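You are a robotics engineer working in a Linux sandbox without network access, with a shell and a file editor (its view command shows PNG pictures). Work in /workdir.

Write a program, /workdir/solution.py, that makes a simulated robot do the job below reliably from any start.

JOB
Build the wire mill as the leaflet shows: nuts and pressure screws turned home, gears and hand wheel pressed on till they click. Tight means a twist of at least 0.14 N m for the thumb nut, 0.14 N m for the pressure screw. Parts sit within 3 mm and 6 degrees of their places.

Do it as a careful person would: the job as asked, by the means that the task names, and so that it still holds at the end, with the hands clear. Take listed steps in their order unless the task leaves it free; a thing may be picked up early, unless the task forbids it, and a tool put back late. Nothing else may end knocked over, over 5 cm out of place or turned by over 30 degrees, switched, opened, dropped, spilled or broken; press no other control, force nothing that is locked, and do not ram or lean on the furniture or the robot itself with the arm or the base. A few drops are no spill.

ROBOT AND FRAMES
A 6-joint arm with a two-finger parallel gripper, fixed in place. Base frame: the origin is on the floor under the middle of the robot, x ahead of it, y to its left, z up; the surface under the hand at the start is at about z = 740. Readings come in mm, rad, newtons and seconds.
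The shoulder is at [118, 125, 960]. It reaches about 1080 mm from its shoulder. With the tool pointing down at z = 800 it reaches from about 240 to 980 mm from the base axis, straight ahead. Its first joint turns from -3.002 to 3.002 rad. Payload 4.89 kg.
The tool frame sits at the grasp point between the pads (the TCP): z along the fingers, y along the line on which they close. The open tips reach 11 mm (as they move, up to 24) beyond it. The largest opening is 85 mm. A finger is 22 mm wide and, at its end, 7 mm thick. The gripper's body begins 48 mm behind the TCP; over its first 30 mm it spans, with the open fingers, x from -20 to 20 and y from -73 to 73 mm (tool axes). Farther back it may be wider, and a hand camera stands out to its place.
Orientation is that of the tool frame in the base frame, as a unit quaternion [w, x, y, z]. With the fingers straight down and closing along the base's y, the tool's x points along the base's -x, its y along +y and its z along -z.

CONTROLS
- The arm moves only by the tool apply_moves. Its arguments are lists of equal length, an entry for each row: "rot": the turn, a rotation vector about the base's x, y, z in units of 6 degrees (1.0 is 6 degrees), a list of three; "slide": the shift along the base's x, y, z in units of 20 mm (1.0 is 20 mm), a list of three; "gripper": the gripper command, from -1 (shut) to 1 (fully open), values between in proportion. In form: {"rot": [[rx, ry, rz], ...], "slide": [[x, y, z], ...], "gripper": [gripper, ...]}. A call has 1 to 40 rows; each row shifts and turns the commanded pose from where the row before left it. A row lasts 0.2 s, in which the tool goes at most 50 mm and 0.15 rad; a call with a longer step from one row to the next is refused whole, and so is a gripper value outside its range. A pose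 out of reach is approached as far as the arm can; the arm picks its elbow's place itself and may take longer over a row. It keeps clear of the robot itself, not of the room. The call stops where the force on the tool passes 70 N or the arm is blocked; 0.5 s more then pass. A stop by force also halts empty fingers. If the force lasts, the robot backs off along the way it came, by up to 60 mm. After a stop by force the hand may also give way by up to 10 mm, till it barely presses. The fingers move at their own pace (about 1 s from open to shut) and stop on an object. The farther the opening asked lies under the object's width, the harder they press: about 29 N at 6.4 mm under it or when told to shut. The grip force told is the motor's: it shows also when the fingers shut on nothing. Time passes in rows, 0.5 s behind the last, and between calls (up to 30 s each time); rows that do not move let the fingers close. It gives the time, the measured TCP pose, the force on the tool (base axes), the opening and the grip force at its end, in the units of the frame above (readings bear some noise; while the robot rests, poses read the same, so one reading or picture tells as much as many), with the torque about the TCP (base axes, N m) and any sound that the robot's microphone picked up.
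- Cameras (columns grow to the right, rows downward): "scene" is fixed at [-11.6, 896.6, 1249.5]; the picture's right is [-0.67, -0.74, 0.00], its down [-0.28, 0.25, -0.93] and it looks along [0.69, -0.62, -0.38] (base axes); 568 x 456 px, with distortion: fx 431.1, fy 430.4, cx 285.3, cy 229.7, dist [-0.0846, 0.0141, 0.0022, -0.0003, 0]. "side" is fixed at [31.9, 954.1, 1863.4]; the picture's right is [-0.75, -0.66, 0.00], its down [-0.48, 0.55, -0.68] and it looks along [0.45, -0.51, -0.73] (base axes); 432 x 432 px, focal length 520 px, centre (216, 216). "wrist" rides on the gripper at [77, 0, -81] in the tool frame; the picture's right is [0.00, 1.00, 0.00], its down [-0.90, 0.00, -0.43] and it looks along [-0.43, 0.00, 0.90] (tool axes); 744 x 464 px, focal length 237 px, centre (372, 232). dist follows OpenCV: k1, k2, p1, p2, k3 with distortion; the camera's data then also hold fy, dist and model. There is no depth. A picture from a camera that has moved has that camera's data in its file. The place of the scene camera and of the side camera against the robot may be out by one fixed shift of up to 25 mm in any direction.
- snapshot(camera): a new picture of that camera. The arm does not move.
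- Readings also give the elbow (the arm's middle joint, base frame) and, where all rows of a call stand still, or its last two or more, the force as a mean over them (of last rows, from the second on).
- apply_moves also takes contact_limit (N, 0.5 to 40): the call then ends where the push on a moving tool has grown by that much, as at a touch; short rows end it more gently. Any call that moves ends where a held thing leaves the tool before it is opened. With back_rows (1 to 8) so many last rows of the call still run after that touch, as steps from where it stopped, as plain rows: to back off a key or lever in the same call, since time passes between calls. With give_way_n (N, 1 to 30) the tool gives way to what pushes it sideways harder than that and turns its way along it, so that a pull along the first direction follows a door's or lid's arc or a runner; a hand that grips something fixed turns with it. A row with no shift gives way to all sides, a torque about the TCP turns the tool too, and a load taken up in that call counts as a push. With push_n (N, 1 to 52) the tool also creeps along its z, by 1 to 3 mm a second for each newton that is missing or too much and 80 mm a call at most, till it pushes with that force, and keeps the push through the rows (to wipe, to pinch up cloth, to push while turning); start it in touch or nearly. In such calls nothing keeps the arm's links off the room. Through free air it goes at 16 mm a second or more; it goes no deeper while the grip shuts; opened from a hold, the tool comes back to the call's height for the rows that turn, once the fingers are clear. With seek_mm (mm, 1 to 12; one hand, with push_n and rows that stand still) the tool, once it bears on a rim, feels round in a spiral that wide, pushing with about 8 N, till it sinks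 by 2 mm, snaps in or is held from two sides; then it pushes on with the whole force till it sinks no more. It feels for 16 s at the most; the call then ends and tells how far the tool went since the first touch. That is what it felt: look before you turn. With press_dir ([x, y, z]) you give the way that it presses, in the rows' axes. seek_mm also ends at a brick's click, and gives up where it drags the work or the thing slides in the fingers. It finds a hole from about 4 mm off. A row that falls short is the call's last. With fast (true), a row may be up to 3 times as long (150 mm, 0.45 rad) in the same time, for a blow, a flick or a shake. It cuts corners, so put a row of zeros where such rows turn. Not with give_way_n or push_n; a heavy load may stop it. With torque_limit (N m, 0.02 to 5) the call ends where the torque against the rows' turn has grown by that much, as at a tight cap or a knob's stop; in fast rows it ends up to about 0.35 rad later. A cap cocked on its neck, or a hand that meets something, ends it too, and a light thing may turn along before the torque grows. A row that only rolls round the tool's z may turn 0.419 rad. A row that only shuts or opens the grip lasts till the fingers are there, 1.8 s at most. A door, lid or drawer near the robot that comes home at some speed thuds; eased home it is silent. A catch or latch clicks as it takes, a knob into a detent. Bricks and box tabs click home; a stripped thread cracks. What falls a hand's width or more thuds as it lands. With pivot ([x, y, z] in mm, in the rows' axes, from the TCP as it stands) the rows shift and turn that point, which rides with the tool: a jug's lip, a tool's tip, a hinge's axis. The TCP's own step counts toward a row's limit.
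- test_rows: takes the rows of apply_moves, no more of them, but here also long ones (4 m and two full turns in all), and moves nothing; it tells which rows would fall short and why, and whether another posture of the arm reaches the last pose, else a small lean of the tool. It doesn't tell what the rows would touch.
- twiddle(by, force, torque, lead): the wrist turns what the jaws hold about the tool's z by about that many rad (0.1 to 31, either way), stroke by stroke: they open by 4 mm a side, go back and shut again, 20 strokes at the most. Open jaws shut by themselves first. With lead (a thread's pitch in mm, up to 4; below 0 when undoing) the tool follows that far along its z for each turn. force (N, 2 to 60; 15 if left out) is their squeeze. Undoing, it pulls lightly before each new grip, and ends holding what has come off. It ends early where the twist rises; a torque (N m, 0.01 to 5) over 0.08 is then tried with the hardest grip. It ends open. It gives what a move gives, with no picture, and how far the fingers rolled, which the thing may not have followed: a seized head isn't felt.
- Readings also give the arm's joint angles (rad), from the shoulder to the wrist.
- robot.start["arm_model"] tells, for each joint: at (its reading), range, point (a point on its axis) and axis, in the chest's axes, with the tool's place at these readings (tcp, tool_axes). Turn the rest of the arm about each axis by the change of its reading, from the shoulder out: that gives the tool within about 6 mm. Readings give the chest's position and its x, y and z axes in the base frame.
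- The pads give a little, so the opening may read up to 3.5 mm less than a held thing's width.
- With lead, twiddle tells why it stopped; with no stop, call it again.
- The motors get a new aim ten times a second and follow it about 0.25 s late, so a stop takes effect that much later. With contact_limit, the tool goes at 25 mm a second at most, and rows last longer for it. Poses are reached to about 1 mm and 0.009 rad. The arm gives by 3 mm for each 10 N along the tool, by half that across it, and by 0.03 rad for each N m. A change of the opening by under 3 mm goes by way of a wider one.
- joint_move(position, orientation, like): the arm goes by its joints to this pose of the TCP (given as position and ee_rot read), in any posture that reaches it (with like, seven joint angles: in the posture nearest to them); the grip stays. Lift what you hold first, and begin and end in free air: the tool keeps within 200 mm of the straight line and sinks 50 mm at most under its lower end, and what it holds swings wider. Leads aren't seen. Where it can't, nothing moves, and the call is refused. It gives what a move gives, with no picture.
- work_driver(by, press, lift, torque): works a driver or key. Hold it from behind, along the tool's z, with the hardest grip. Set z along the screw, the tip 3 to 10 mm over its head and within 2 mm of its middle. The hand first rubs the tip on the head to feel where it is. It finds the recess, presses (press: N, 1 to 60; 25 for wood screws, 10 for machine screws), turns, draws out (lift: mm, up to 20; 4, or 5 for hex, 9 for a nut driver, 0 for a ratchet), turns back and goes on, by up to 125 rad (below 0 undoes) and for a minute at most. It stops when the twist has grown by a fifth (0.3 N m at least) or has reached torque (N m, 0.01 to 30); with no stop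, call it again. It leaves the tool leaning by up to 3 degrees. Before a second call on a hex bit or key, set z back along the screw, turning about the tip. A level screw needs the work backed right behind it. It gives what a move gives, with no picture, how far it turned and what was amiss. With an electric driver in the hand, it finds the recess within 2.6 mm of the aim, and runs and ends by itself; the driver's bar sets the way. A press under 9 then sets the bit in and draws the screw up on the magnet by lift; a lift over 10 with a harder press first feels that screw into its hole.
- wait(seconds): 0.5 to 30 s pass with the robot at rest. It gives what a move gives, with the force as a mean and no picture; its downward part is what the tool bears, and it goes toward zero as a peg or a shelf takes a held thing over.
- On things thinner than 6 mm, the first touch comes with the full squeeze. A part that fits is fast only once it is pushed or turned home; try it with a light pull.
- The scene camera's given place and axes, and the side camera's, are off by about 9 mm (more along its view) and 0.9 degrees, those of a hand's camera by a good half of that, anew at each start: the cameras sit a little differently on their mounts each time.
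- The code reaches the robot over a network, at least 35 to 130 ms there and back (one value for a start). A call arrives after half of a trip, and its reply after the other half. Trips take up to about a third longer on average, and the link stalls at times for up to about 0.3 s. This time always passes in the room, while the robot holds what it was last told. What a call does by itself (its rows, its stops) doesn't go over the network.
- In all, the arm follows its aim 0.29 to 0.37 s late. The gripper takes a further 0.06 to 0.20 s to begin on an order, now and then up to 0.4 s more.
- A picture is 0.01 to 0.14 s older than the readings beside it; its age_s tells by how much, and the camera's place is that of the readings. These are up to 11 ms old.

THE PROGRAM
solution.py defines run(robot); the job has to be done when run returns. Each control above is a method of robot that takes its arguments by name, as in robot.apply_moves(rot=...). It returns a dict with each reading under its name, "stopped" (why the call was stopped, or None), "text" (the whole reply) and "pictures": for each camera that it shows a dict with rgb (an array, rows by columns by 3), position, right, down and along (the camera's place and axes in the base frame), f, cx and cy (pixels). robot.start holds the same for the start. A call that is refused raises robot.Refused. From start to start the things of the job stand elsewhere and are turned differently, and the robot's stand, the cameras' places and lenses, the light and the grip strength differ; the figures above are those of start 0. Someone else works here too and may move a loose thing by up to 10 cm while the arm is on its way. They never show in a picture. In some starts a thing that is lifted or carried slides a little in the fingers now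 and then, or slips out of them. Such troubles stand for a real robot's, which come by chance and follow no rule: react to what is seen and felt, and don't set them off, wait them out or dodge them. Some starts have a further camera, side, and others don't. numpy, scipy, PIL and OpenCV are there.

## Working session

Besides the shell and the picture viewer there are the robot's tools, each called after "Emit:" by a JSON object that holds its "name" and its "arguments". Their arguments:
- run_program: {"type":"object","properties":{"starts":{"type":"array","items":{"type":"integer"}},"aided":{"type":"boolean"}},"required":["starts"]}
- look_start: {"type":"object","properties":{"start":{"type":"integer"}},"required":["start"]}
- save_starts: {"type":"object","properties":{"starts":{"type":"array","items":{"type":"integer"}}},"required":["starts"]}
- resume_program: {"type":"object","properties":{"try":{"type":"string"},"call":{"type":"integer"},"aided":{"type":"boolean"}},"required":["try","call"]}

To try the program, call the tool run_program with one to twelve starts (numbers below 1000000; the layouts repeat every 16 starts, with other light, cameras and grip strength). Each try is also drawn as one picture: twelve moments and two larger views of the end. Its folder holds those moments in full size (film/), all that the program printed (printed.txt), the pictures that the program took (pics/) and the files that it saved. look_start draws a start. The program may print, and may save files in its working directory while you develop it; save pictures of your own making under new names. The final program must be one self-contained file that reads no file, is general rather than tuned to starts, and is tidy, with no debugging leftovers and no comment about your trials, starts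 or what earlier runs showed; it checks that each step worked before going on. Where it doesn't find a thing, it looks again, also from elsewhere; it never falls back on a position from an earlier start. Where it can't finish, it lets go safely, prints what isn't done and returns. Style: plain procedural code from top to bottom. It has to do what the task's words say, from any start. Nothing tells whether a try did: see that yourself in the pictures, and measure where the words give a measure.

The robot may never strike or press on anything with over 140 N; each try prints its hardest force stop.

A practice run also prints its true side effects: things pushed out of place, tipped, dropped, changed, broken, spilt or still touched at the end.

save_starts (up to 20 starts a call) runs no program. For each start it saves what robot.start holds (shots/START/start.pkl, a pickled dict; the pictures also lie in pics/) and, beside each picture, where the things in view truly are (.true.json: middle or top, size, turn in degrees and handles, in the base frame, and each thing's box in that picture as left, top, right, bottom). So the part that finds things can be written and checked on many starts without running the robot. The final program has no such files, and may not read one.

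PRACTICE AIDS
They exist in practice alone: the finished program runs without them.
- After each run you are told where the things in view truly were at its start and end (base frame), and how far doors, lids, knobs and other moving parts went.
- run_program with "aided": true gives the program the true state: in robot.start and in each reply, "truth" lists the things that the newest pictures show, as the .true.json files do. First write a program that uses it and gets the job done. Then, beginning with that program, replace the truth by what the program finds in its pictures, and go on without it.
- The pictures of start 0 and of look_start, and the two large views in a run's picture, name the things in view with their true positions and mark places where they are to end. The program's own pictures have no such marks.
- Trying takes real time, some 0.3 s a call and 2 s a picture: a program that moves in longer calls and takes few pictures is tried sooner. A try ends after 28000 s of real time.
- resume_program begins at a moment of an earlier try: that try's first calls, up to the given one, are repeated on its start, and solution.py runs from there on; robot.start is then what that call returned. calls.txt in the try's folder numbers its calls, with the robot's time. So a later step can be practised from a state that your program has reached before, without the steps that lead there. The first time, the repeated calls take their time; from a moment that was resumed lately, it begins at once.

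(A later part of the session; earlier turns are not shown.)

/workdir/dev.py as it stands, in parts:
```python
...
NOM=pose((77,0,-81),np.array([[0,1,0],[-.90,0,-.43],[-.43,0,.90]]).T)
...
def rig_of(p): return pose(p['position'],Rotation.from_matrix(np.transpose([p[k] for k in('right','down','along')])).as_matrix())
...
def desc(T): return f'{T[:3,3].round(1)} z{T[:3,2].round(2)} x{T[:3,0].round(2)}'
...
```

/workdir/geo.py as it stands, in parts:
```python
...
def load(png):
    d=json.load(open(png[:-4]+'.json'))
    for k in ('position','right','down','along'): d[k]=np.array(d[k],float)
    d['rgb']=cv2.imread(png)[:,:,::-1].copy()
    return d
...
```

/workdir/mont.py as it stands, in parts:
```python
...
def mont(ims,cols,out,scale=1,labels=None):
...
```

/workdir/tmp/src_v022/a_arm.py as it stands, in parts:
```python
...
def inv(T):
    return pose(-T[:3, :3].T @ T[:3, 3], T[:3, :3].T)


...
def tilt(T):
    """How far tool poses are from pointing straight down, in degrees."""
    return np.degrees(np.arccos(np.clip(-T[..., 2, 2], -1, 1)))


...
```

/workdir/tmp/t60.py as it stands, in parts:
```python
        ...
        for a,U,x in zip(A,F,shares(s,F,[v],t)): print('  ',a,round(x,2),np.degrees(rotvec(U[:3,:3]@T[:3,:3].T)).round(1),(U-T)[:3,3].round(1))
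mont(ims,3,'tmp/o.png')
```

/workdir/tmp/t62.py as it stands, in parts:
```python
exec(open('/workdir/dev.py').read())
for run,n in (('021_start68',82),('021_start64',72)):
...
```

Emit:
{"name": "run_program", "arguments": {"starts": [76,77,78,79,80,81,82,83,84,85,86,87], "aided": false}}

```text
start 76: the program ran to its end; ended at 275 s after 116 calls; force stops 0; side effects: none; picture: runs/022_start76/film.png
truly, at the start (base frame, mm): bronze bearing middle [1087.0, -112.0, 754.0], turned -165.0 degrees; bronze bearing middle [816.0, 97.0, 754.0], turned -70.0 degrees; red spring block middle [825.0, -13.0, 768.0], turned -59.0 degrees; red spring block middle [504.0, -210.0, 756.0], turned 60.0 degrees; black pressure block middle [950.0, -48.0, 763.0], turned 98.0 degrees; black pressure block middle [887.0, -273.0, 763.0], turned 9.0 degrees; grooved roll middle [907.0, 93.0, 772.0], turned -45.0 degrees; plain roll middle [964.0, 51.0, 772.0], turned -45.0 degrees; top plate middle [1071.0, -23.0, 777.0], turned -129.0 degrees; brass pinion middle [488.0, -437.0, 759.0], turned 98.0 degrees; black steel gear middle [520.0, -287.0, 767.0], turned -45.0 degrees; white nylon gear middle [478.0, -330.0, 767.0], turned -45.0 degrees; hand wheel middle [616.0, -314.0, 788.0], turned 135.0 degrees; thumb nut middle [799.0, -89.0, 759.0], turned -86.0 degrees; pressure screw middle [439.0, -281.0, 763.0], turned 143.0 degrees; thumb nut middle [855.0, -64.0, 759.0], turned 98.0 degrees
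truly, at the end (base frame, mm): bronze bearing middle [1098.0, -107.0, 748.0], turned -122.0 degrees; bronze bearing middle [873.0, -148.0, 794.0], turned -159.0 degrees; red spring block middle [825.0, -14.0, 768.0], turned -59.0 degrees; red spring block middle [504.0, -210.0, 756.0], turned 60.0 degrees; black pressure block middle [950.0, -48.0, 763.0], turned 98.0 degrees; black pressure block middle [887.0, -273.0, 763.0], turned 9.0 degrees; grooved roll middle [907.0, 93.0, 772.0], turned -45.0 degrees; plain roll middle [964.0, 50.0, 772.0], turned -45.0 degrees; top plate middle [1041.0, -8.0, 777.0], turned -135.0 degrees; brass pinion middle [488.0, -437.0, 759.0], turned 98.0 degrees; black steel gear middle [521.0, -287.0, 767.0], turned -45.0 degrees; white nylon gear middle [478.0, -330.0, 767.0], turned -45.0 degrees; hand wheel middle [616.0, -314.0, 788.0], turned 135.0 degrees; thumb nut middle [799.0, -89.0, 759.0], turned -86.0 degrees; pressure screw middle [439.0, -281.0, 763.0], turned 143.0 degrees; thumb nut middle [855.0, -64.0, 759.0], turned 98.0 degrees
Stopped: the arm did not get through: stopped in row 3: the arm was blocked (forearm on something outside); the commanded pose is now the measured one. Not done: bearing, grooved roll, red block, red block, plain roll, black block, black block, top plate, thumb nut, thumb nut, white gear, black gear, hand wheel, pressure screw, pressure screw, pinion.

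start 77: the program ran to its end; ended at 1092 s after 529 calls; force stops 0; side effects: none; picture: runs/022_start77/film.png
truly, at the start (base frame, mm): bronze bearing middle [594.0, 761.0, 760.0], turned -4.0 degrees; bronze bearing middle [399.0, 560.0, 748.0], turned -133.0 degrees; red spring block middle [389.0, 745.0, 756.0], turned -1.0 degrees; red spring block middle [584.0, 272.0, 768.0], turned 161.0 degrees; black pressure block middle [485.0, 249.0, 763.0], turned -20.0 degrees; black pressure block middle [713.0, 267.0, 763.0], turned -149.0 degrees; grooved roll middle [476.0, 707.0, 772.0], turned 0.0 degrees; plain roll middle [546.0, 718.0, 772.0], turned 0.0 degrees; top plate middle [717.0, 746.0, 777.0], turned -159.0 degrees; brass pinion middle [432.0, 265.0, 771.0], turned 160.0 degrees; black steel gear middle [471.0, 165.0, 767.0], turned 0.0 degrees; white nylon gear middle [471.0, 105.0, 767.0], turned 0.0 degrees; hand wheel middle [558.0, 214.0, 788.0], turned 180.0 degrees; thumb nut middle [400.0, 444.0, 747.0], turned 141.0 degrees; pressure screw middle [767.0, 79.0, 763.0], turned 115.0 degrees; thumb nut middle [662.0, 659.0, 759.0], turned -139.0 degrees
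truly, at the end (base frame, mm): bronze bearing middle [621.0, 408.0, 794.0], turned 90.0 degrees; bronze bearing middle [621.0, 493.0, 794.0], turned -90.0 degrees; red spring block middle [621.0, 408.0, 819.0], turned -90.0 degrees; red spring block middle [621.0, 493.0, 819.0], turned 90.0 degrees; black pressure block middle [621.0, 409.0, 847.0], turned -90.0 degrees; black pressure block middle [621.0, 493.0, 847.0], turned -90.0 degrees; grooved roll middle [622.0, 433.0, 803.0], turned 0.0 degrees; plain roll middle [621.0, 444.0, 836.0], turned 0.0 degrees; top plate middle [621.0, 451.0, 888.0], turned -90.0 degrees; brass pinion middle [621.0, 451.0, 914.0], turned 90.0 degrees; black steel gear middle [622.0, 389.0, 803.0], turned 0.0 degrees; white nylon gear middle [621.0, 389.0, 836.0], turned 0.0 degrees; hand wheel middle [622.0, 356.0, 803.0], turned 180.0 degrees; thumb nut middle [642.0, 492.0, 880.0], turned 138.0 degrees; pressure screw middle [621.0, 493.0, 882.0], turned 61.0 degrees; thumb nut middle [600.0, 409.0, 880.0], turned -138.0 degrees

start 78: the program ran to its end; ended at 1084 s after 540 calls; force stops 0; side effects: none; picture: runs/022_start78/film.png
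truly, at the start (base frame, mm): bronze bearing middle [640.0, 249.0, 760.0], turned -134.0 degrees; bronze bearing middle [620.0, 43.0, 760.0], turned -8.0 degrees; red spring block middle [774.0, 539.0, 768.0], turned 142.0 degrees; red spring block middle [709.0, 236.0, 768.0], turned 78.0 degrees; black pressure block middle [483.0, 228.0, 763.0], turned -179.0 degrees; black pressure block middle [773.0, 180.0, 763.0], turned 119.0 degrees; grooved roll middle [526.0, 607.0, 772.0], turned 0.0 degrees; plain roll middle [596.0, 617.0, 772.0], turned 0.0 degrees; top plate middle [692.0, 639.0, 777.0], turned 61.0 degrees; brass pinion middle [450.0, 144.0, 759.0], turned -166.0 degrees; black steel gear middle [521.0, 65.0, 767.0], turned 0.0 degrees; white nylon gear middle [521.0, 5.0, 767.0], turned 0.0 degrees; hand wheel middle [608.0, 113.0, 788.0], turned 180.0 degrees; thumb nut middle [589.0, 502.0, 759.0], turned 80.0 degrees; pressure screw middle [537.0, 336.0, 775.0], turned -178.0 degrees; thumb nut middle [580.0, 226.0, 759.0], turned 105.0 degrees
truly, at the end (base frame, mm): bronze bearing middle [671.0, 308.0, 794.0], turned -90.0 degrees; bronze bearing middle [671.0, 393.0, 794.0], turned -90.0 degrees; red spring block middle [671.0, 393.0, 819.0], turned 90.0 degrees; red spring block middle [671.0, 308.0, 819.0], turned 90.0 degrees; black pressure block middle [671.0, 393.0, 847.0], turned -90.0 degrees; black pressure block middle [671.0, 308.0, 847.0], turned 90.0 degrees; grooved roll middle [670.0, 333.0, 803.0], turned 0.0 degrees; plain roll middle [671.0, 344.0, 836.0], turned 0.0 degrees; top plate middle [671.0, 350.0, 888.0], turned 90.0 degrees; brass pinion middle [671.0, 350.0, 914.0], turned -90.0 degrees; black steel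 gear middle [671.0, 289.0, 803.0], turned 0.0 degrees; white nylon gear middle [671.0, 289.0, 836.0], turned 0.0 degrees; hand wheel middle [671.0, 255.0, 803.0], turned 180.0 degrees; thumb nut middle [650.0, 308.0, 880.0], turned 74.0 degrees; pressure screw middle [671.0, 392.0, 882.0], turned -176.0 degrees; thumb nut middle [692.0, 392.0, 880.0], turned 102.0 degrees

start 79: the program ran to its end; ended at 590 s after 317 calls; force stops 0; side effects: none; picture: runs/022_start79/film.png
truly, at the start (base frame, mm): bronze bearing middle [668.0, 591.0, 760.0], turned -155.0 degrees; bronze bearing middle [753.0, 552.0, 760.0], turned -101.0 degrees; red spring block middle [638.0, 845.0, 751.0], turned 117.0 degrees; red spring block middle [792.0, 281.0, 768.0], turned -90.0 degrees; black pressure block middle [587.0, 221.0, 763.0], turned 55.0 degrees; black pressure block middle [720.0, 149.0, 763.0], turned 110.0 degrees; grooved roll middle [576.0, 707.0, 772.0], turned 0.0 degrees; plain roll middle [646.0, 718.0, 772.0], turned 0.0 degrees; top plate middle [733.0, 744.0, 777.0], turned -54.0 degrees; brass pinion middle [825.0, 38.0, 753.0], turned -34.0 degrees; black steel gear middle [571.0, 165.0, 767.0], turned 0.0 degrees; white nylon gear middle [571.0, 105.0, 767.0], turned 0.0 degrees; hand wheel middle [658.0, 214.0, 788.0], turned 180.0 degrees; thumb nut middle [635.0, 455.0, 759.0], turned -35.0 degrees; pressure screw middle [517.0, 228.0, 763.0], turned 69.0 degrees; thumb nut middle [647.0, 289.0, 759.0], turned 8.0 degrees
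truly, at the end (base frame, mm): bronze bearing middle [721.0, 492.0, 794.0], turned -90.0 degrees; bronze bearing middle [721.0, 408.0, 794.0], turned -90.0 degrees; red spring block middle [721.0, 408.0, 819.0], turned 90.0 degrees; red spring block middle [721.0, 492.0, 819.0], turned -90.0 degrees; black pressure block middle [721.0, 408.0, 847.0], turned 90.0 degrees; black pressure block middle [721.0, 492.0, 847.0], turned 90.0 degrees; grooved roll middle [721.0, 432.0, 803.0], turned 0.0 degrees; plain roll middle [721.0, 443.0, 836.0], turned 1.0 degrees; top plate middle [732.0, 659.0, 777.0], turned -65.0 degrees; brass pinion middle [825.0, 38.0, 753.0], turned -34.0 degrees; black steel gear middle [571.0, 165.0, 767.0], turned 0.0 degrees; white nylon gear middle [571.0, 105.0, 767.0], turned 0.0 degrees; hand wheel middle [658.0, 214.0, 788.0], turned 180.0 degrees; thumb nut middle [635.0, 455.0, 759.0], turned -35.0 degrees; pressure screw middle [517.0, 228.0, 763.0], turned 69.0 degrees; thumb nut middle [647.0, 289.0, 759.0], turned 8.0 degrees
Stopped: the arm did not get through: out of reach. Not done: top plate, thumb nut, thumb nut, white gear, black gear, hand wheel, pressure screw, pressure screw, pinion.

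start 80: the program ran to its end; ended at 1056 s after 494 calls; force stops 0; side effects: none; picture: runs/022_start80/film.png
truly, at the start (base frame, mm): bronze bearing middle [564.0, 223.0, 756.0], turned 124.0 degrees; bronze bearing middle [883.0, 219.0, 757.0], turned -81.0 degrees; red spring block middle [688.0, 196.0, 768.0], turned -138.0 degrees; red spring block middle [784.0, -50.0, 756.0], turned -91.0 degrees; black pressure block middle [745.0, 216.0, 763.0], turned -60.0 degrees; black pressure block middle [890.0, 93.0, 758.0], turned 96.0 degrees; grooved roll middle [626.0, 607.0, 772.0], turned 0.0 degrees; plain roll middle [696.0, 618.0, 772.0], turned 0.0 degrees; top plate middle [833.0, 680.0, 777.0], turned 131.0 degrees; brass pinion middle [599.0, -51.0, 759.0], turned -137.0 degrees; black steel gear middle [621.0, 65.0, 767.0], turned 0.0 degrees; white nylon gear middle [621.0, 5.0, 767.0], turned 0.0 degrees; hand wheel middle [708.0, 113.0, 788.0], turned 180.0 degrees; thumb nut middle [677.0, 423.0, 759.0], turned 119.0 degrees; pressure screw middle [854.0, 153.0, 775.0], turned 122.0 degrees; thumb nut middle [563.0, 359.0, 751.0], turned -90.0 degrees
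truly, at the end (base frame, mm): bronze bearing middle [771.0, 393.0, 794.0], turned 90.0 degrees; bronze bearing middle [771.0, 308.0, 794.0], turned 90.0 degrees; red spring block middle [770.0, 393.0, 819.0], turned -90.0 degrees; red spring block middle [771.0, 308.0, 819.0], turned -90.0 degrees; black pressure block middle [771.0, 392.0, 847.0], turned -90.0 degrees; black pressure block middle [771.0, 308.0, 847.0], turned 90.0 degrees; grooved roll middle [771.0, 333.0, 803.0], turned 0.0 degrees; plain roll middle [771.0, 344.0, 836.0], turned 0.0 degrees; top plate middle [771.0, 350.0, 888.0], turned 90.0 degrees; brass pinion middle [772.0, 350.0, 914.0], turned -90.0 degrees; black steel gear middle [771.0, 289.0, 803.0], turned 0.0 degrees; white nylon gear middle [771.0, 289.0, 836.0], turned 0.0 degrees; hand wheel middle [771.0, 255.0, 803.0], turned 179.0 degrees; thumb nut middle [792.0, 392.0, 880.0], turned 115.0 degrees; pressure screw middle [771.0, 392.0, 882.0], turned 118.0 degrees; thumb nut middle [750.0, 308.0, 880.0], turned -140.0 degrees

start 81: the program ran to its end; ended at 1086 s after 502 calls; force stops 0; side effects: none; picture: runs/022_start81/film.png
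truly, at the start (base frame, mm): bronze bearing middle [628.0, 355.0, 760.0], turned -127.0 degrees; bronze bearing middle [521.0, 416.0, 759.0], turned 116.0 degrees; red spring block middle [500.0, 239.0, 756.0], turned 124.0 degrees; red spring block middle [778.0, 251.0, 768.0], turned 115.0 degrees; black pressure block middle [600.0, 297.0, 763.0], turned -11.0 degrees; black pressure block middle [661.0, 243.0, 763.0], turned 76.0 degrees; grooved roll middle [576.0, 657.0, 772.0], turned 0.0 degrees; plain roll middle [646.0, 667.0, 772.0], turned 0.0 degrees; top plate middle [745.0, 710.0, 777.0], turned -126.0 degrees; brass pinion middle [722.0, 52.0, 771.0], turned -32.0 degrees; black steel gear middle [571.0, 115.0, 767.0], turned 0.0 degrees; white nylon gear middle [571.0, 55.0, 767.0], turned 0.0 degrees; hand wheel middle [658.0, 163.0, 788.0], turned 180.0 degrees; thumb nut middle [498.0, 627.0, 747.0], turned 60.0 degrees; pressure screw middle [817.0, 153.0, 775.0], turned 99.0 degrees; thumb nut middle [806.0, 340.0, 759.0], turned 82.0 degrees
truly, at the end (base frame, mm): bronze bearing middle [721.0, 442.0, 794.0], turned -90.0 degrees; bronze bearing middle [722.0, 358.0, 794.0], turned 90.0 degrees; red spring block middle [721.0, 442.0, 819.0], turned 90.0 degrees; red spring block middle [722.0, 358.0, 819.0], turned 90.0 degrees; black pressure block middle [721.0, 442.0, 847.0], turned -90.0 degrees; black pressure block middle [721.0, 358.0, 847.0], turned 90.0 degrees; grooved roll middle [721.0, 383.0, 803.0], turned 0.0 degrees; plain roll middle [722.0, 393.0, 836.0], turned 0.0 degrees; top plate middle [721.0, 401.0, 888.0], turned -90.0 degrees; brass pinion middle [721.0, 400.0, 914.0], turned -89.0 degrees; black steel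 gear middle [722.0, 339.0, 803.0], turned 0.0 degrees; white nylon gear middle [722.0, 339.0, 836.0], turned 0.0 degrees; hand wheel middle [722.0, 305.0, 803.0], turned 180.0 degrees; thumb nut middle [742.0, 442.0, 880.0], turned 53.0 degrees; pressure screw middle [721.0, 443.0, 882.0], turned 45.0 degrees; thumb nut middle [700.0, 358.0, 880.0], turned 72.0 degrees

start 82: the program ran to its end; ended at 1054 s after 494 calls; force stops 0; side effects: none; picture: runs/022_start82/film.png
truly, at the start (base frame, mm): bronze bearing middle [451.0, 511.0, 748.0], turned -162.0 degrees; bronze bearing middle [735.0, 176.0, 760.0], turned -74.0 degrees; red spring block middle [598.0, 199.0, 768.0], turned -125.0 degrees; red spring block middle [686.0, -72.0, 756.0], turned 177.0 degrees; black pressure block middle [455.0, 79.0, 751.0], turned -36.0 degrees; black pressure block middle [657.0, 246.0, 763.0], turned -56.0 degrees; grooved roll middle [526.0, 607.0, 772.0], turned 0.0 degrees; plain roll middle [596.0, 617.0, 772.0], turned 0.0 degrees; top plate middle [733.0, 615.0, 777.0], turned -131.0 degrees; brass pinion middle [493.0, 201.0, 771.0], turned 169.0 degrees; black steel gear middle [521.0, 65.0, 767.0], turned 0.0 degrees; white nylon gear middle [521.0, 5.0, 767.0], turned 0.0 degrees; hand wheel middle [608.0, 113.0, 788.0], turned 180.0 degrees; thumb nut middle [584.0, 402.0, 759.0], turned -115.0 degrees; pressure screw middle [763.0, 4.0, 775.0], turned -53.0 degrees; thumb nut middle [735.0, 509.0, 759.0], turned 71.0 degrees
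truly, at the end (base frame, mm): bronze bearing middle [671.0, 308.0, 794.0], turned -90.0 degrees; bronze bearing middle [671.0, 392.0, 794.0], turned -90.0 degrees; red spring block middle [671.0, 308.0, 819.0], turned -90.0 degrees; red spring block middle [671.0, 392.0, 819.0], turned 90.0 degrees; black pressure block middle [671.0, 308.0, 847.0], turned -90.0 degrees; black pressure block middle [671.0, 392.0, 847.0], turned -90.0 degrees; grooved roll middle [671.0, 333.0, 803.0], turned 0.0 degrees; plain roll middle [671.0, 343.0, 836.0], turned 0.0 degrees; top plate middle [671.0, 350.0, 888.0], turned -90.0 degrees; brass pinion middle [671.0, 350.0, 914.0], turned 89.0 degrees; black steel gear middle [671.0, 289.0, 803.0], turned 0.0 degrees; white nylon gear middle [671.0, 289.0, 836.0], turned 0.0 degrees; hand wheel middle [671.0, 255.0, 803.0], turned 180.0 degrees; thumb nut middle [650.0, 308.0, 880.0], turned -118.0 degrees; pressure screw middle [671.0, 308.0, 882.0], turned -109.0 degrees; thumb nut middle [692.0, 392.0, 880.0], turned 72.0 degrees

start 83: the program ran to its end; ended at 1116 s after 555 calls; force stops 0; side effects: none; picture: runs/022_start83/film.png
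truly, at the start (base frame, mm): bronze bearing middle [502.0, 501.0, 748.0], turned 131.0 degrees; bronze bearing middle [502.0, 452.0, 748.0], turned -99.0 degrees; red spring block middle [757.0, 567.0, 768.0], turned -121.0 degrees; red spring block middle [729.0, 166.0, 768.0], turned 80.0 degrees; black pressure block middle [509.0, 283.0, 758.0], turned 79.0 degrees; black pressure block middle [543.0, 145.0, 763.0], turned 154.0 degrees; grooved roll middle [576.0, 607.0, 772.0], turned 0.0 degrees; plain roll middle [646.0, 618.0, 772.0], turned 0.0 degrees; top plate middle [772.0, 702.0, 777.0], turned 57.0 degrees; brass pinion middle [819.0, -49.0, 759.0], turned 102.0 degrees; black steel gear middle [571.0, 65.0, 767.0], turned 0.0 degrees; white nylon gear middle [571.0, 5.0, 767.0], turned 0.0 degrees; hand wheel middle [658.0, 114.0, 788.0], turned 180.0 degrees; thumb nut middle [504.0, 399.0, 747.0], turned 177.0 degrees; pressure screw middle [613.0, 350.0, 775.0], turned 49.0 degrees; thumb nut middle [655.0, 227.0, 759.0], turned -12.0 degrees
truly, at the end (base frame, mm): bronze bearing middle [721.0, 308.0, 794.0], turned 90.0 degrees; bronze bearing middle [721.0, 393.0, 794.0], turned -90.0 degrees; red spring block middle [721.0, 393.0, 819.0], turned -90.0 degrees; red spring block middle [721.0, 309.0, 819.0], turned 90.0 degrees; black pressure block middle [720.0, 309.0, 847.0], turned 90.0 degrees; black pressure block middle [721.0, 393.0, 847.0], turned 90.0 degrees; grooved roll middle [721.0, 333.0, 803.0], turned 0.0 degrees; plain roll middle [721.0, 344.0, 836.0], turned 0.0 degrees; top plate middle [721.0, 350.0, 888.0], turned 90.0 degrees; brass pinion middle [720.0, 350.0, 914.0], turned 90.0 degrees; black steel gear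 middle [721.0, 289.0, 803.0], turned 0.0 degrees; white nylon gear middle [721.0, 289.0, 836.0], turned 0.0 degrees; hand wheel middle [721.0, 256.0, 803.0], turned 179.0 degrees; thumb nut middle [700.0, 309.0, 880.0], turned -20.0 degrees; pressure screw middle [721.0, 308.0, 882.0], turned 24.0 degrees; thumb nut middle [742.0, 392.0, 880.0], turned -22.0 degrees

start 84: the program ran to its end; ended at 1088 s after 553 calls; force stops 0; side effects: none; picture: runs/022_start84/film.png
truly, at the start (base frame, mm): bronze bearing middle [563.0, 632.0, 756.0], turned 117.0 degrees; bronze bearing middle [566.0, 295.0, 756.0], turned 97.0 degrees; red spring block middle [556.0, 336.0, 762.0], turned -90.0 degrees; red spring block middle [542.0, 377.0, 751.0], turned -166.0 degrees; black pressure block middle [633.0, 413.0, 763.0], turned 100.0 degrees; black pressure block middle [621.0, -54.0, 751.0], turned -47.0 degrees; grooved roll middle [626.0, 607.0, 772.0], turned 0.0 degrees; plain roll middle [696.0, 617.0, 772.0], turned 0.0 degrees; top plate middle [785.0, 602.0, 777.0], turned -64.0 degrees; brass pinion middle [706.0, -82.0, 753.0], turned -45.0 degrees; black steel gear middle [621.0, 65.0, 767.0], turned 0.0 degrees; white nylon gear middle [621.0, 5.0, 767.0], turned 0.0 degrees; hand wheel middle [708.0, 113.0, 788.0], turned 180.0 degrees; thumb nut middle [710.0, 486.0, 759.0], turned -37.0 degrees; pressure screw middle [851.0, 88.0, 775.0], turned -108.0 degrees; thumb nut middle [682.0, 346.0, 759.0], turned -14.0 degrees
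truly, at the end (base frame, mm): bronze bearing middle [771.0, 392.0, 794.0], turned 90.0 degrees; bronze bearing middle [771.0, 308.0, 794.0], turned 90.0 degrees; red spring block middle [772.0, 392.0, 819.0], turned -90.0 degrees; red spring block middle [771.0, 308.0, 819.0], turned 90.0 degrees; black pressure block middle [771.0, 392.0, 847.0], turned 90.0 degrees; black pressure block middle [771.0, 308.0, 847.0], turned -90.0 degrees; grooved roll middle [771.0, 333.0, 803.0], turned 0.0 degrees; plain roll middle [771.0, 343.0, 836.0], turned 1.0 degrees; top plate middle [771.0, 351.0, 888.0], turned -90.0 degrees; brass pinion middle [771.0, 351.0, 914.0], turned 90.0 degrees; black steel gear middle [772.0, 289.0, 803.0], turned 0.0 degrees; white nylon gear middle [771.0, 289.0, 835.0], turned 1.0 degrees; hand wheel middle [772.0, 255.0, 803.0], turned 180.0 degrees; thumb nut middle [792.0, 392.0, 880.0], turned -46.0 degrees; pressure screw middle [771.0, 309.0, 882.0], turned -150.0 degrees; thumb nut middle [750.0, 308.0, 880.0], turned -25.0 degrees

start 85: the program ran to its end; ended at 1096 s after 525 calls; force stops 0; side effects: none; picture: runs/022_start85/film.png
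truly, at the start (base frame, mm): bronze bearing middle [586.0, 327.0, 760.0], turned 64.0 degrees; bronze bearing middle [505.0, 458.0, 760.0], turned -9.0 degrees; red spring block middle [402.0, 647.0, 756.0], turned -89.0 degrees; red spring block middle [389.0, 473.0, 751.0], turned 148.0 degrees; black pressure block middle [417.0, 231.0, 758.0], turned 63.0 degrees; black pressure block middle [407.0, 84.0, 757.0], turned -106.0 degrees; grooved roll middle [476.0, 707.0, 772.0], turned 0.0 degrees; plain roll middle [546.0, 717.0, 772.0], turned 0.0 degrees; top plate middle [706.0, 744.0, 777.0], turned 132.0 degrees; brass pinion middle [509.0, 278.0, 771.0], turned -109.0 degrees; black steel gear middle [471.0, 165.0, 767.0], turned 0.0 degrees; white nylon gear middle [471.0, 105.0, 767.0], turned 0.0 degrees; hand wheel middle [558.0, 213.0, 788.0], turned 180.0 degrees; thumb nut middle [655.0, 568.0, 759.0], turned -4.0 degrees; pressure screw middle [591.0, 96.0, 775.0], turned -113.0 degrees; thumb nut middle [530.0, 528.0, 759.0], turned -85.0 degrees
truly, at the end (base frame, mm): bronze bearing middle [620.0, 408.0, 794.0], turned 90.0 degrees; bronze bearing middle [621.0, 492.0, 794.0], turned -90.0 degrees; red spring block middle [621.0, 492.0, 819.0], turned -90.0 degrees; red spring block middle [620.0, 408.0, 819.0], turned -90.0 degrees; black pressure block middle [621.0, 492.0, 847.0], turned 90.0 degrees; black pressure block middle [620.0, 408.0, 847.0], turned -90.0 degrees; grooved roll middle [620.0, 433.0, 803.0], turned 0.0 degrees; plain roll middle [620.0, 443.0, 836.0], turned 1.0 degrees; top plate middle [621.0, 450.0, 888.0], turned 90.0 degrees; brass pinion middle [621.0, 450.0, 914.0], turned -90.0 degrees; black steel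 gear middle [620.0, 389.0, 803.0], turned 0.0 degrees; white nylon gear middle [620.0, 388.0, 835.0], turned 1.0 degrees; hand wheel middle [621.0, 355.0, 803.0], turned 180.0 degrees; thumb nut middle [599.0, 408.0, 880.0], turned -9.0 degrees; pressure screw middle [621.0, 408.0, 882.0], turned -139.0 degrees; thumb nut middle [642.0, 492.0, 880.0], turned -97.0 degrees

start 86: the program ran to its end; ended at 1300 s after 673 calls; force stops 0; side effects: none; picture: runs/022_start86/film.png
truly, at the start (base frame, mm): bronze bearing middle [617.0, 224.0, 760.0], turned -127.0 degrees; bronze bearing middle [454.0, 530.0, 748.0], turned -123.0 degrees; red spring block middle [438.0, 233.0, 751.0], turned 92.0 degrees; red spring block middle [703.0, 191.0, 768.0], turned -2.0 degrees; black pressure block middle [737.0, 525.0, 763.0], turned -106.0 degrees; black pressure block middle [443.0, 165.0, 751.0], turned 37.0 degrees; grooved roll middle [526.0, 607.0, 772.0], turned 0.0 degrees; plain roll middle [596.0, 618.0, 772.0], turned 0.0 degrees; top plate middle [741.0, 692.0, 777.0], turned -3.0 degrees; brass pinion middle [613.0, -22.0, 771.0], turned 55.0 degrees; black steel gear middle [521.0, 65.0, 767.0], turned 0.0 degrees; white nylon gear middle [521.0, 5.0, 767.0], turned 0.0 degrees; hand wheel middle [608.0, 114.0, 788.0], turned 180.0 degrees; thumb nut middle [663.0, 563.0, 759.0], turned -131.0 degrees; pressure screw middle [710.0, -82.0, 763.0], turned -116.0 degrees; thumb nut middle [584.0, 523.0, 759.0], turned 60.0 degrees
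truly, at the end (base frame, mm): bronze bearing middle [672.0, 308.0, 794.0], turned -90.0 degrees; bronze bearing middle [672.0, 393.0, 794.0], turned -90.0 degrees; red spring block middle [672.0, 309.0, 819.0], turned -91.0 degrees; red spring block middle [672.0, 393.0, 819.0], turned -90.0 degrees; black pressure block middle [671.0, 393.0, 847.0], turned -90.0 degrees; black pressure block middle [671.0, 309.0, 847.0], turned -91.0 degrees; grooved roll middle [672.0, 334.0, 803.0], turned 0.0 degrees; plain roll middle [672.0, 344.0, 836.0], turned 1.0 degrees; top plate middle [671.0, 350.0, 888.0], turned -90.0 degrees; brass pinion middle [671.0, 350.0, 914.0], turned 90.0 degrees; black steel gear middle [671.0, 290.0, 803.0], turned 0.0 degrees; white nylon gear middle [672.0, 289.0, 835.0], turned 1.0 degrees; hand wheel middle [671.0, 256.0, 803.0], turned 179.0 degrees; thumb nut middle [692.0, 393.0, 880.0], turned -139.0 degrees; pressure screw middle [671.0, 308.0, 882.0], turned -147.0 degrees; thumb nut middle [650.0, 309.0, 880.0], turned 58.0 degrees

start 87: the program ran to its end; ended at 1157 s after 544 calls; force stops 0; side effects: none; picture: runs/022_start87/film.png
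truly, at the start (base frame, mm): bronze bearing middle [1071.0, 93.0, 756.0], turned 120.0 degrees; bronze bearing middle [655.0, -386.0, 760.0], turned 135.0 degrees; red spring block middle [936.0, -153.0, 768.0], turned 106.0 degrees; red spring block middle [746.0, -142.0, 768.0], turned 40.0 degrees; black pressure block middle [706.0, -62.0, 763.0], turned -157.0 degrees; black pressure block middle [424.0, -290.0, 751.0], turned 131.0 degrees; grooved roll middle [907.0, 93.0, 772.0], turned -45.0 degrees; plain roll middle [964.0, 51.0, 772.0], turned -45.0 degrees; top plate middle [1023.0, -15.0, 777.0], turned 66.0 degrees; brass pinion middle [650.0, -103.0, 771.0], turned -107.0 degrees; black steel gear middle [520.0, -287.0, 767.0], turned -45.0 degrees; white nylon gear middle [478.0, -330.0, 767.0], turned -45.0 degrees; hand wheel middle [616.0, -314.0, 788.0], turned 135.0 degrees; thumb nut middle [782.0, -349.0, 759.0], turned -42.0 degrees; pressure screw middle [698.0, -448.0, 775.0], turned 55.0 degrees; thumb nut middle [748.0, 30.0, 751.0], turned 68.0 degrees
truly, at the end (base frame, mm): bronze bearing middle [858.0, -161.0, 794.0], turned 45.0 degrees; bronze bearing middle [798.0, -221.0, 794.0], turned -135.0 degrees; red spring block middle [798.0, -221.0, 819.0], turned 45.0 degrees; red spring block middle [858.0, -161.0, 819.0], turned 45.0 degrees; black pressure block middle [858.0, -161.0, 847.0], turned -135.0 degrees; black pressure block middle [798.0, -221.0, 847.0], turned 45.0 degrees; grooved roll middle [816.0, -203.0, 803.0], turned -45.0 degrees; plain roll middle [823.0, -196.0, 836.0], turned -45.0 degrees; top plate middle [828.0, -191.0, 888.0], turned 45.0 degrees; brass pinion middle [828.0, -192.0, 914.0],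 turned -135.0 degrees; black steel gear middle [785.0, -235.0, 803.0], turned -45.0 degrees; white nylon gear middle [784.0, -235.0, 836.0], turned -45.0 degrees; hand wheel middle [761.0, -259.0, 803.0], turned 134.0 degrees; thumb nut middle [873.0, -177.0, 880.0], turned -46.0 degrees; pressure screw middle [798.0, -221.0, 882.0], turned 17.0 degrees; thumb nut middle [784.0, -207.0, 880.0], turned -22.0 degrees
```

```bash
cd /workdir; ls runs/022_start76; sed -n 30,120p runs/022_start76/calls.txt | cut -c1-220
```

```text
calls.txt
film
film.png
pics
printed.txt
solution.py
30 44.1 s snapshot
31 78.8 s apply_moves
32 78.9 s snapshot
33 80.7 s apply_moves
34 82.5 s apply_moves
35 83.4 s apply_moves
36 84.7 s apply_moves
37 86.0 s apply_moves
38 89.9 s apply_moves
39 89.9 s snapshot
40 91.2 s apply_moves
41 93.2 s apply_moves
42 94.1 s apply_moves
43 95.9 s apply_moves
44 99.6 s apply_moves
45 100.7 s apply_moves
46 102.3 s apply_moves
47 105.7 s apply_moves
48 105.8 s snapshot
49 112.4 s apply_moves
50 112.5 s snapshot
51 114.2 s apply_moves
52 116.0 s apply_moves
53 118.0 s apply_moves
54 120.1 s apply_moves
55 121.4 s apply_moves
56 122.6 s apply_moves
57 128.0 s apply_moves
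58 128.1 s snapshot
59 130.6 s apply_moves
60 130.7 s snapshot
61 132.8 s apply_moves
62 132.8 s snapshot
63 154.8 s apply_moves
64 154.8 s snapshot
65 156.6 s apply_moves
66 158.3 s apply_moves
67 159.7 s apply_moves
68 161.0 s apply_moves
69 162.8 s apply_moves
70 162.8 s snapshot
71 164.4 s apply_moves
72 166.9 s apply_moves
73 168.2 s apply_moves
74 169.6 s apply_moves
75 178.9 s apply_moves
76 179.1 s snapshot
77 181.5 s apply_moves
78 182.4 s apply_moves
79 183.5 s apply_moves
80 188.7 s apply_moves
81 188.7 s snapshot
82 191.2 s apply_moves
83 191.3 s snapshot
84 193.3 s apply_moves
85 193.3 s snapshot
86 204.2 s apply_moves
87 204.2 s snapshot
88 206.5 s apply_moves
89 207.5 s apply_moves
90 208.6 s apply_moves
91 213.9 s apply_moves
92 213.9 s snapshot
93 216.5 s apply_moves
94 216.5 s snapshot
95 218.6 s apply_moves
96 218.6 s snapshot
97 223.2 s apply_moves
98 224.6 s apply_moves
99 224.7 s snapshot
100 226.8 s apply_moves
101 226.9 s snapshot
102 229.4 s apply_moves
103 229.4 s snapshot
104 244.9 s apply_moves
105 245.0 s snapshot
106 251.0 s apply_moves
107 251.1 s snapshot
108 253.7 s apply_moves
109 253.7 s snapshot
110 255.6 s apply_moves
111 255.6 s snapshot
112 270.3 s apply_moves
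113 270.3 s snapshot
114 272.6 s apply_moves
115 273.5 s apply_moves
116 274.7 s apply_moves
```

View /workdir/runs/022_start76/film.png

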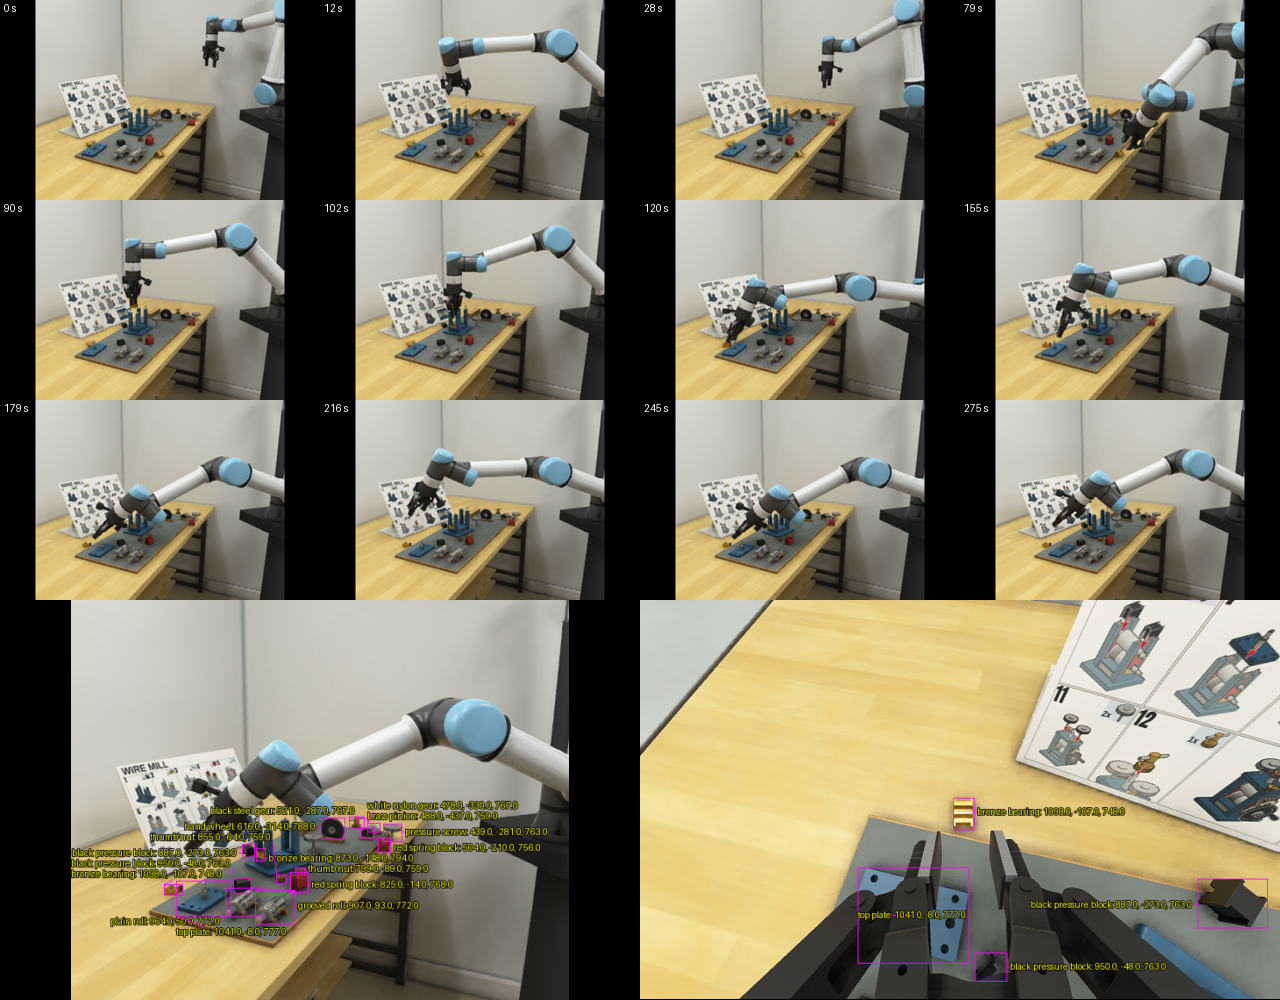

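```bash
cd /workdir && ls runs/022_start76/pics | grep png | tr '\n' ' '; cat runs/022_start76/printed.txt; cat > tmp/t63.py <<'E'
exec(open('/workdir/dev.py').read())
import sys
run=sys.argv[1]; a,b=int(sys.argv[2]),int(sys.argv[3])
fs=sorted(glob.glob(f'/workdir/runs/{run}/pics/*_wrist.png'),key=lambda f:int(f.split('/')[-1].split('_')[0]))
ims=[]
for i,f in enumerate(fs):
    if a<=i<b:
        p=geo.load(f); im=cv2.resize(p['rgb'][::-1,::-1,::-1],None,fx=.66,fy=.66,interpolation=cv2.INTER_AREA).copy(); cv2.putText(im,f'{i} '+f.split('/')[-1][:3],(5,20),0,.7,(0,255,255),2); ims.append(im)
        T=rig_of(p)@inv(NOM); print(i,f.split('/')[-1],desc(T),round(float(tilt(T))))
mont(ims,3,'tmp/o.png')
E
python tmp/t63.py 022_start76 17 32
```

```text
000_scene.png 000_side.png 000_wrist.png 002_wrist.png 005_wrist.png 007_wrist.png 010_wrist.png 013_wrist.png 015_wrist.png 018_wrist.png 020_wrist.png 022_wrist.png 025_wrist.png 027_wrist.png 029_wrist.png 032_wrist.png 034_wrist.png 036_wrist.png 039_wrist.png 048_wrist.png 059_wrist.png 062_wrist.png 072_wrist.png 074_wrist.png 076_wrist.png 079_wrist.png 085_wrist.png 093_wrist.png 099_wrist.png 101_wrist.png 103_wrist.png 106_wrist.png 111_wrist.png 114_wrist.png 116_wrist.png 119_wrist.png 121_wrist.png 124_wrist.png 127_wrist.png 129_wrist.png 131_wrist.png 133_wrist.png 136_wrist.png Stopped: the arm did not get through: stopped in row 3: the arm was blocked (forearm on something outside); the commanded pose is now the measured one. Not done: bearing, grooved roll, red block, red block, plain roll, black block, black block, top plate, thumb nut, thumb nut, white gear, black gear, hand wheel, pressure screw, pressure screw, pinion.
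17 048_wrist.png [ 858.7 -162.3  926.4] z[-0. -0. -1.] x[-0.7   0.71 -0.  ] 4
18 059_wrist.png [ 879.3 -151.7  925.1] z[ 0.31  0.14 -0.94] x[-0.85 -0.4  -0.34] 20
19 062_wrist.png [1046.5 -109.9  825.7] z[ 0.45  0.01 -0.89] x[ 0.75 -0.54  0.37] 27
20 072_wrist.png [1054.3 -110.6  917. ] z[ 0.5   0.03 -0.86] x[-0.86 -0.06 -0.5 ] 30
21 074_wrist.png [1043.3  -99.7  915.7] z[ 0.4  -0.4  -0.82] x[-0.58  0.58 -0.57] 35
22 076_wrist.png [1027.3  -49.8  901.8] z[ 0.32 -0.75 -0.57] x[-0.23  0.52 -0.82] 55
23 079_wrist.png [1040.3  -18.8  843.5] z[ 0.37 -0.06 -0.92] x[-0.91  0.14 -0.38] 23
24 085_wrist.png [1032.1   -5.4  810.9] z[ 0.37 -0.1  -0.92] x[-0.89  0.23 -0.38] 23
25 093_wrist.png [1044.5  -73.4  811.3] z[ 0.6  -0.37 -0.71] x[ 0.6  -0.37  0.7 ] 45
26 099_wrist.png [1057.8  -71.3  916.7] z[ 0.42  0.07 -0.9 ] x[-0.89 -0.14 -0.42] 25
27 101_wrist.png [1044.3  -73.8  916.7] z[ 0.35 -0.35 -0.87] x[-0.61  0.61 -0.5 ] 30
28 103_wrist.png [1018.4  -13.2  902.1] z[ 0.32 -0.75 -0.57] x[-0.23  0.52 -0.82] 55
29 106_wrist.png [1044.7  -74.9  809.3] z[ 0.6  -0.37 -0.71] x[ 0.6  -0.37  0.7 ] 45
30 111_wrist.png [1056.1  -73.2  916.5] z[ 0.42  0.07 -0.9 ] x[-0.89 -0.14 -0.42] 25
31 114_wrist.png [1043.6  -74.3  915.8] z[ 0.36 -0.35 -0.86] x[-0.61  0.61 -0.5 ] 31
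```

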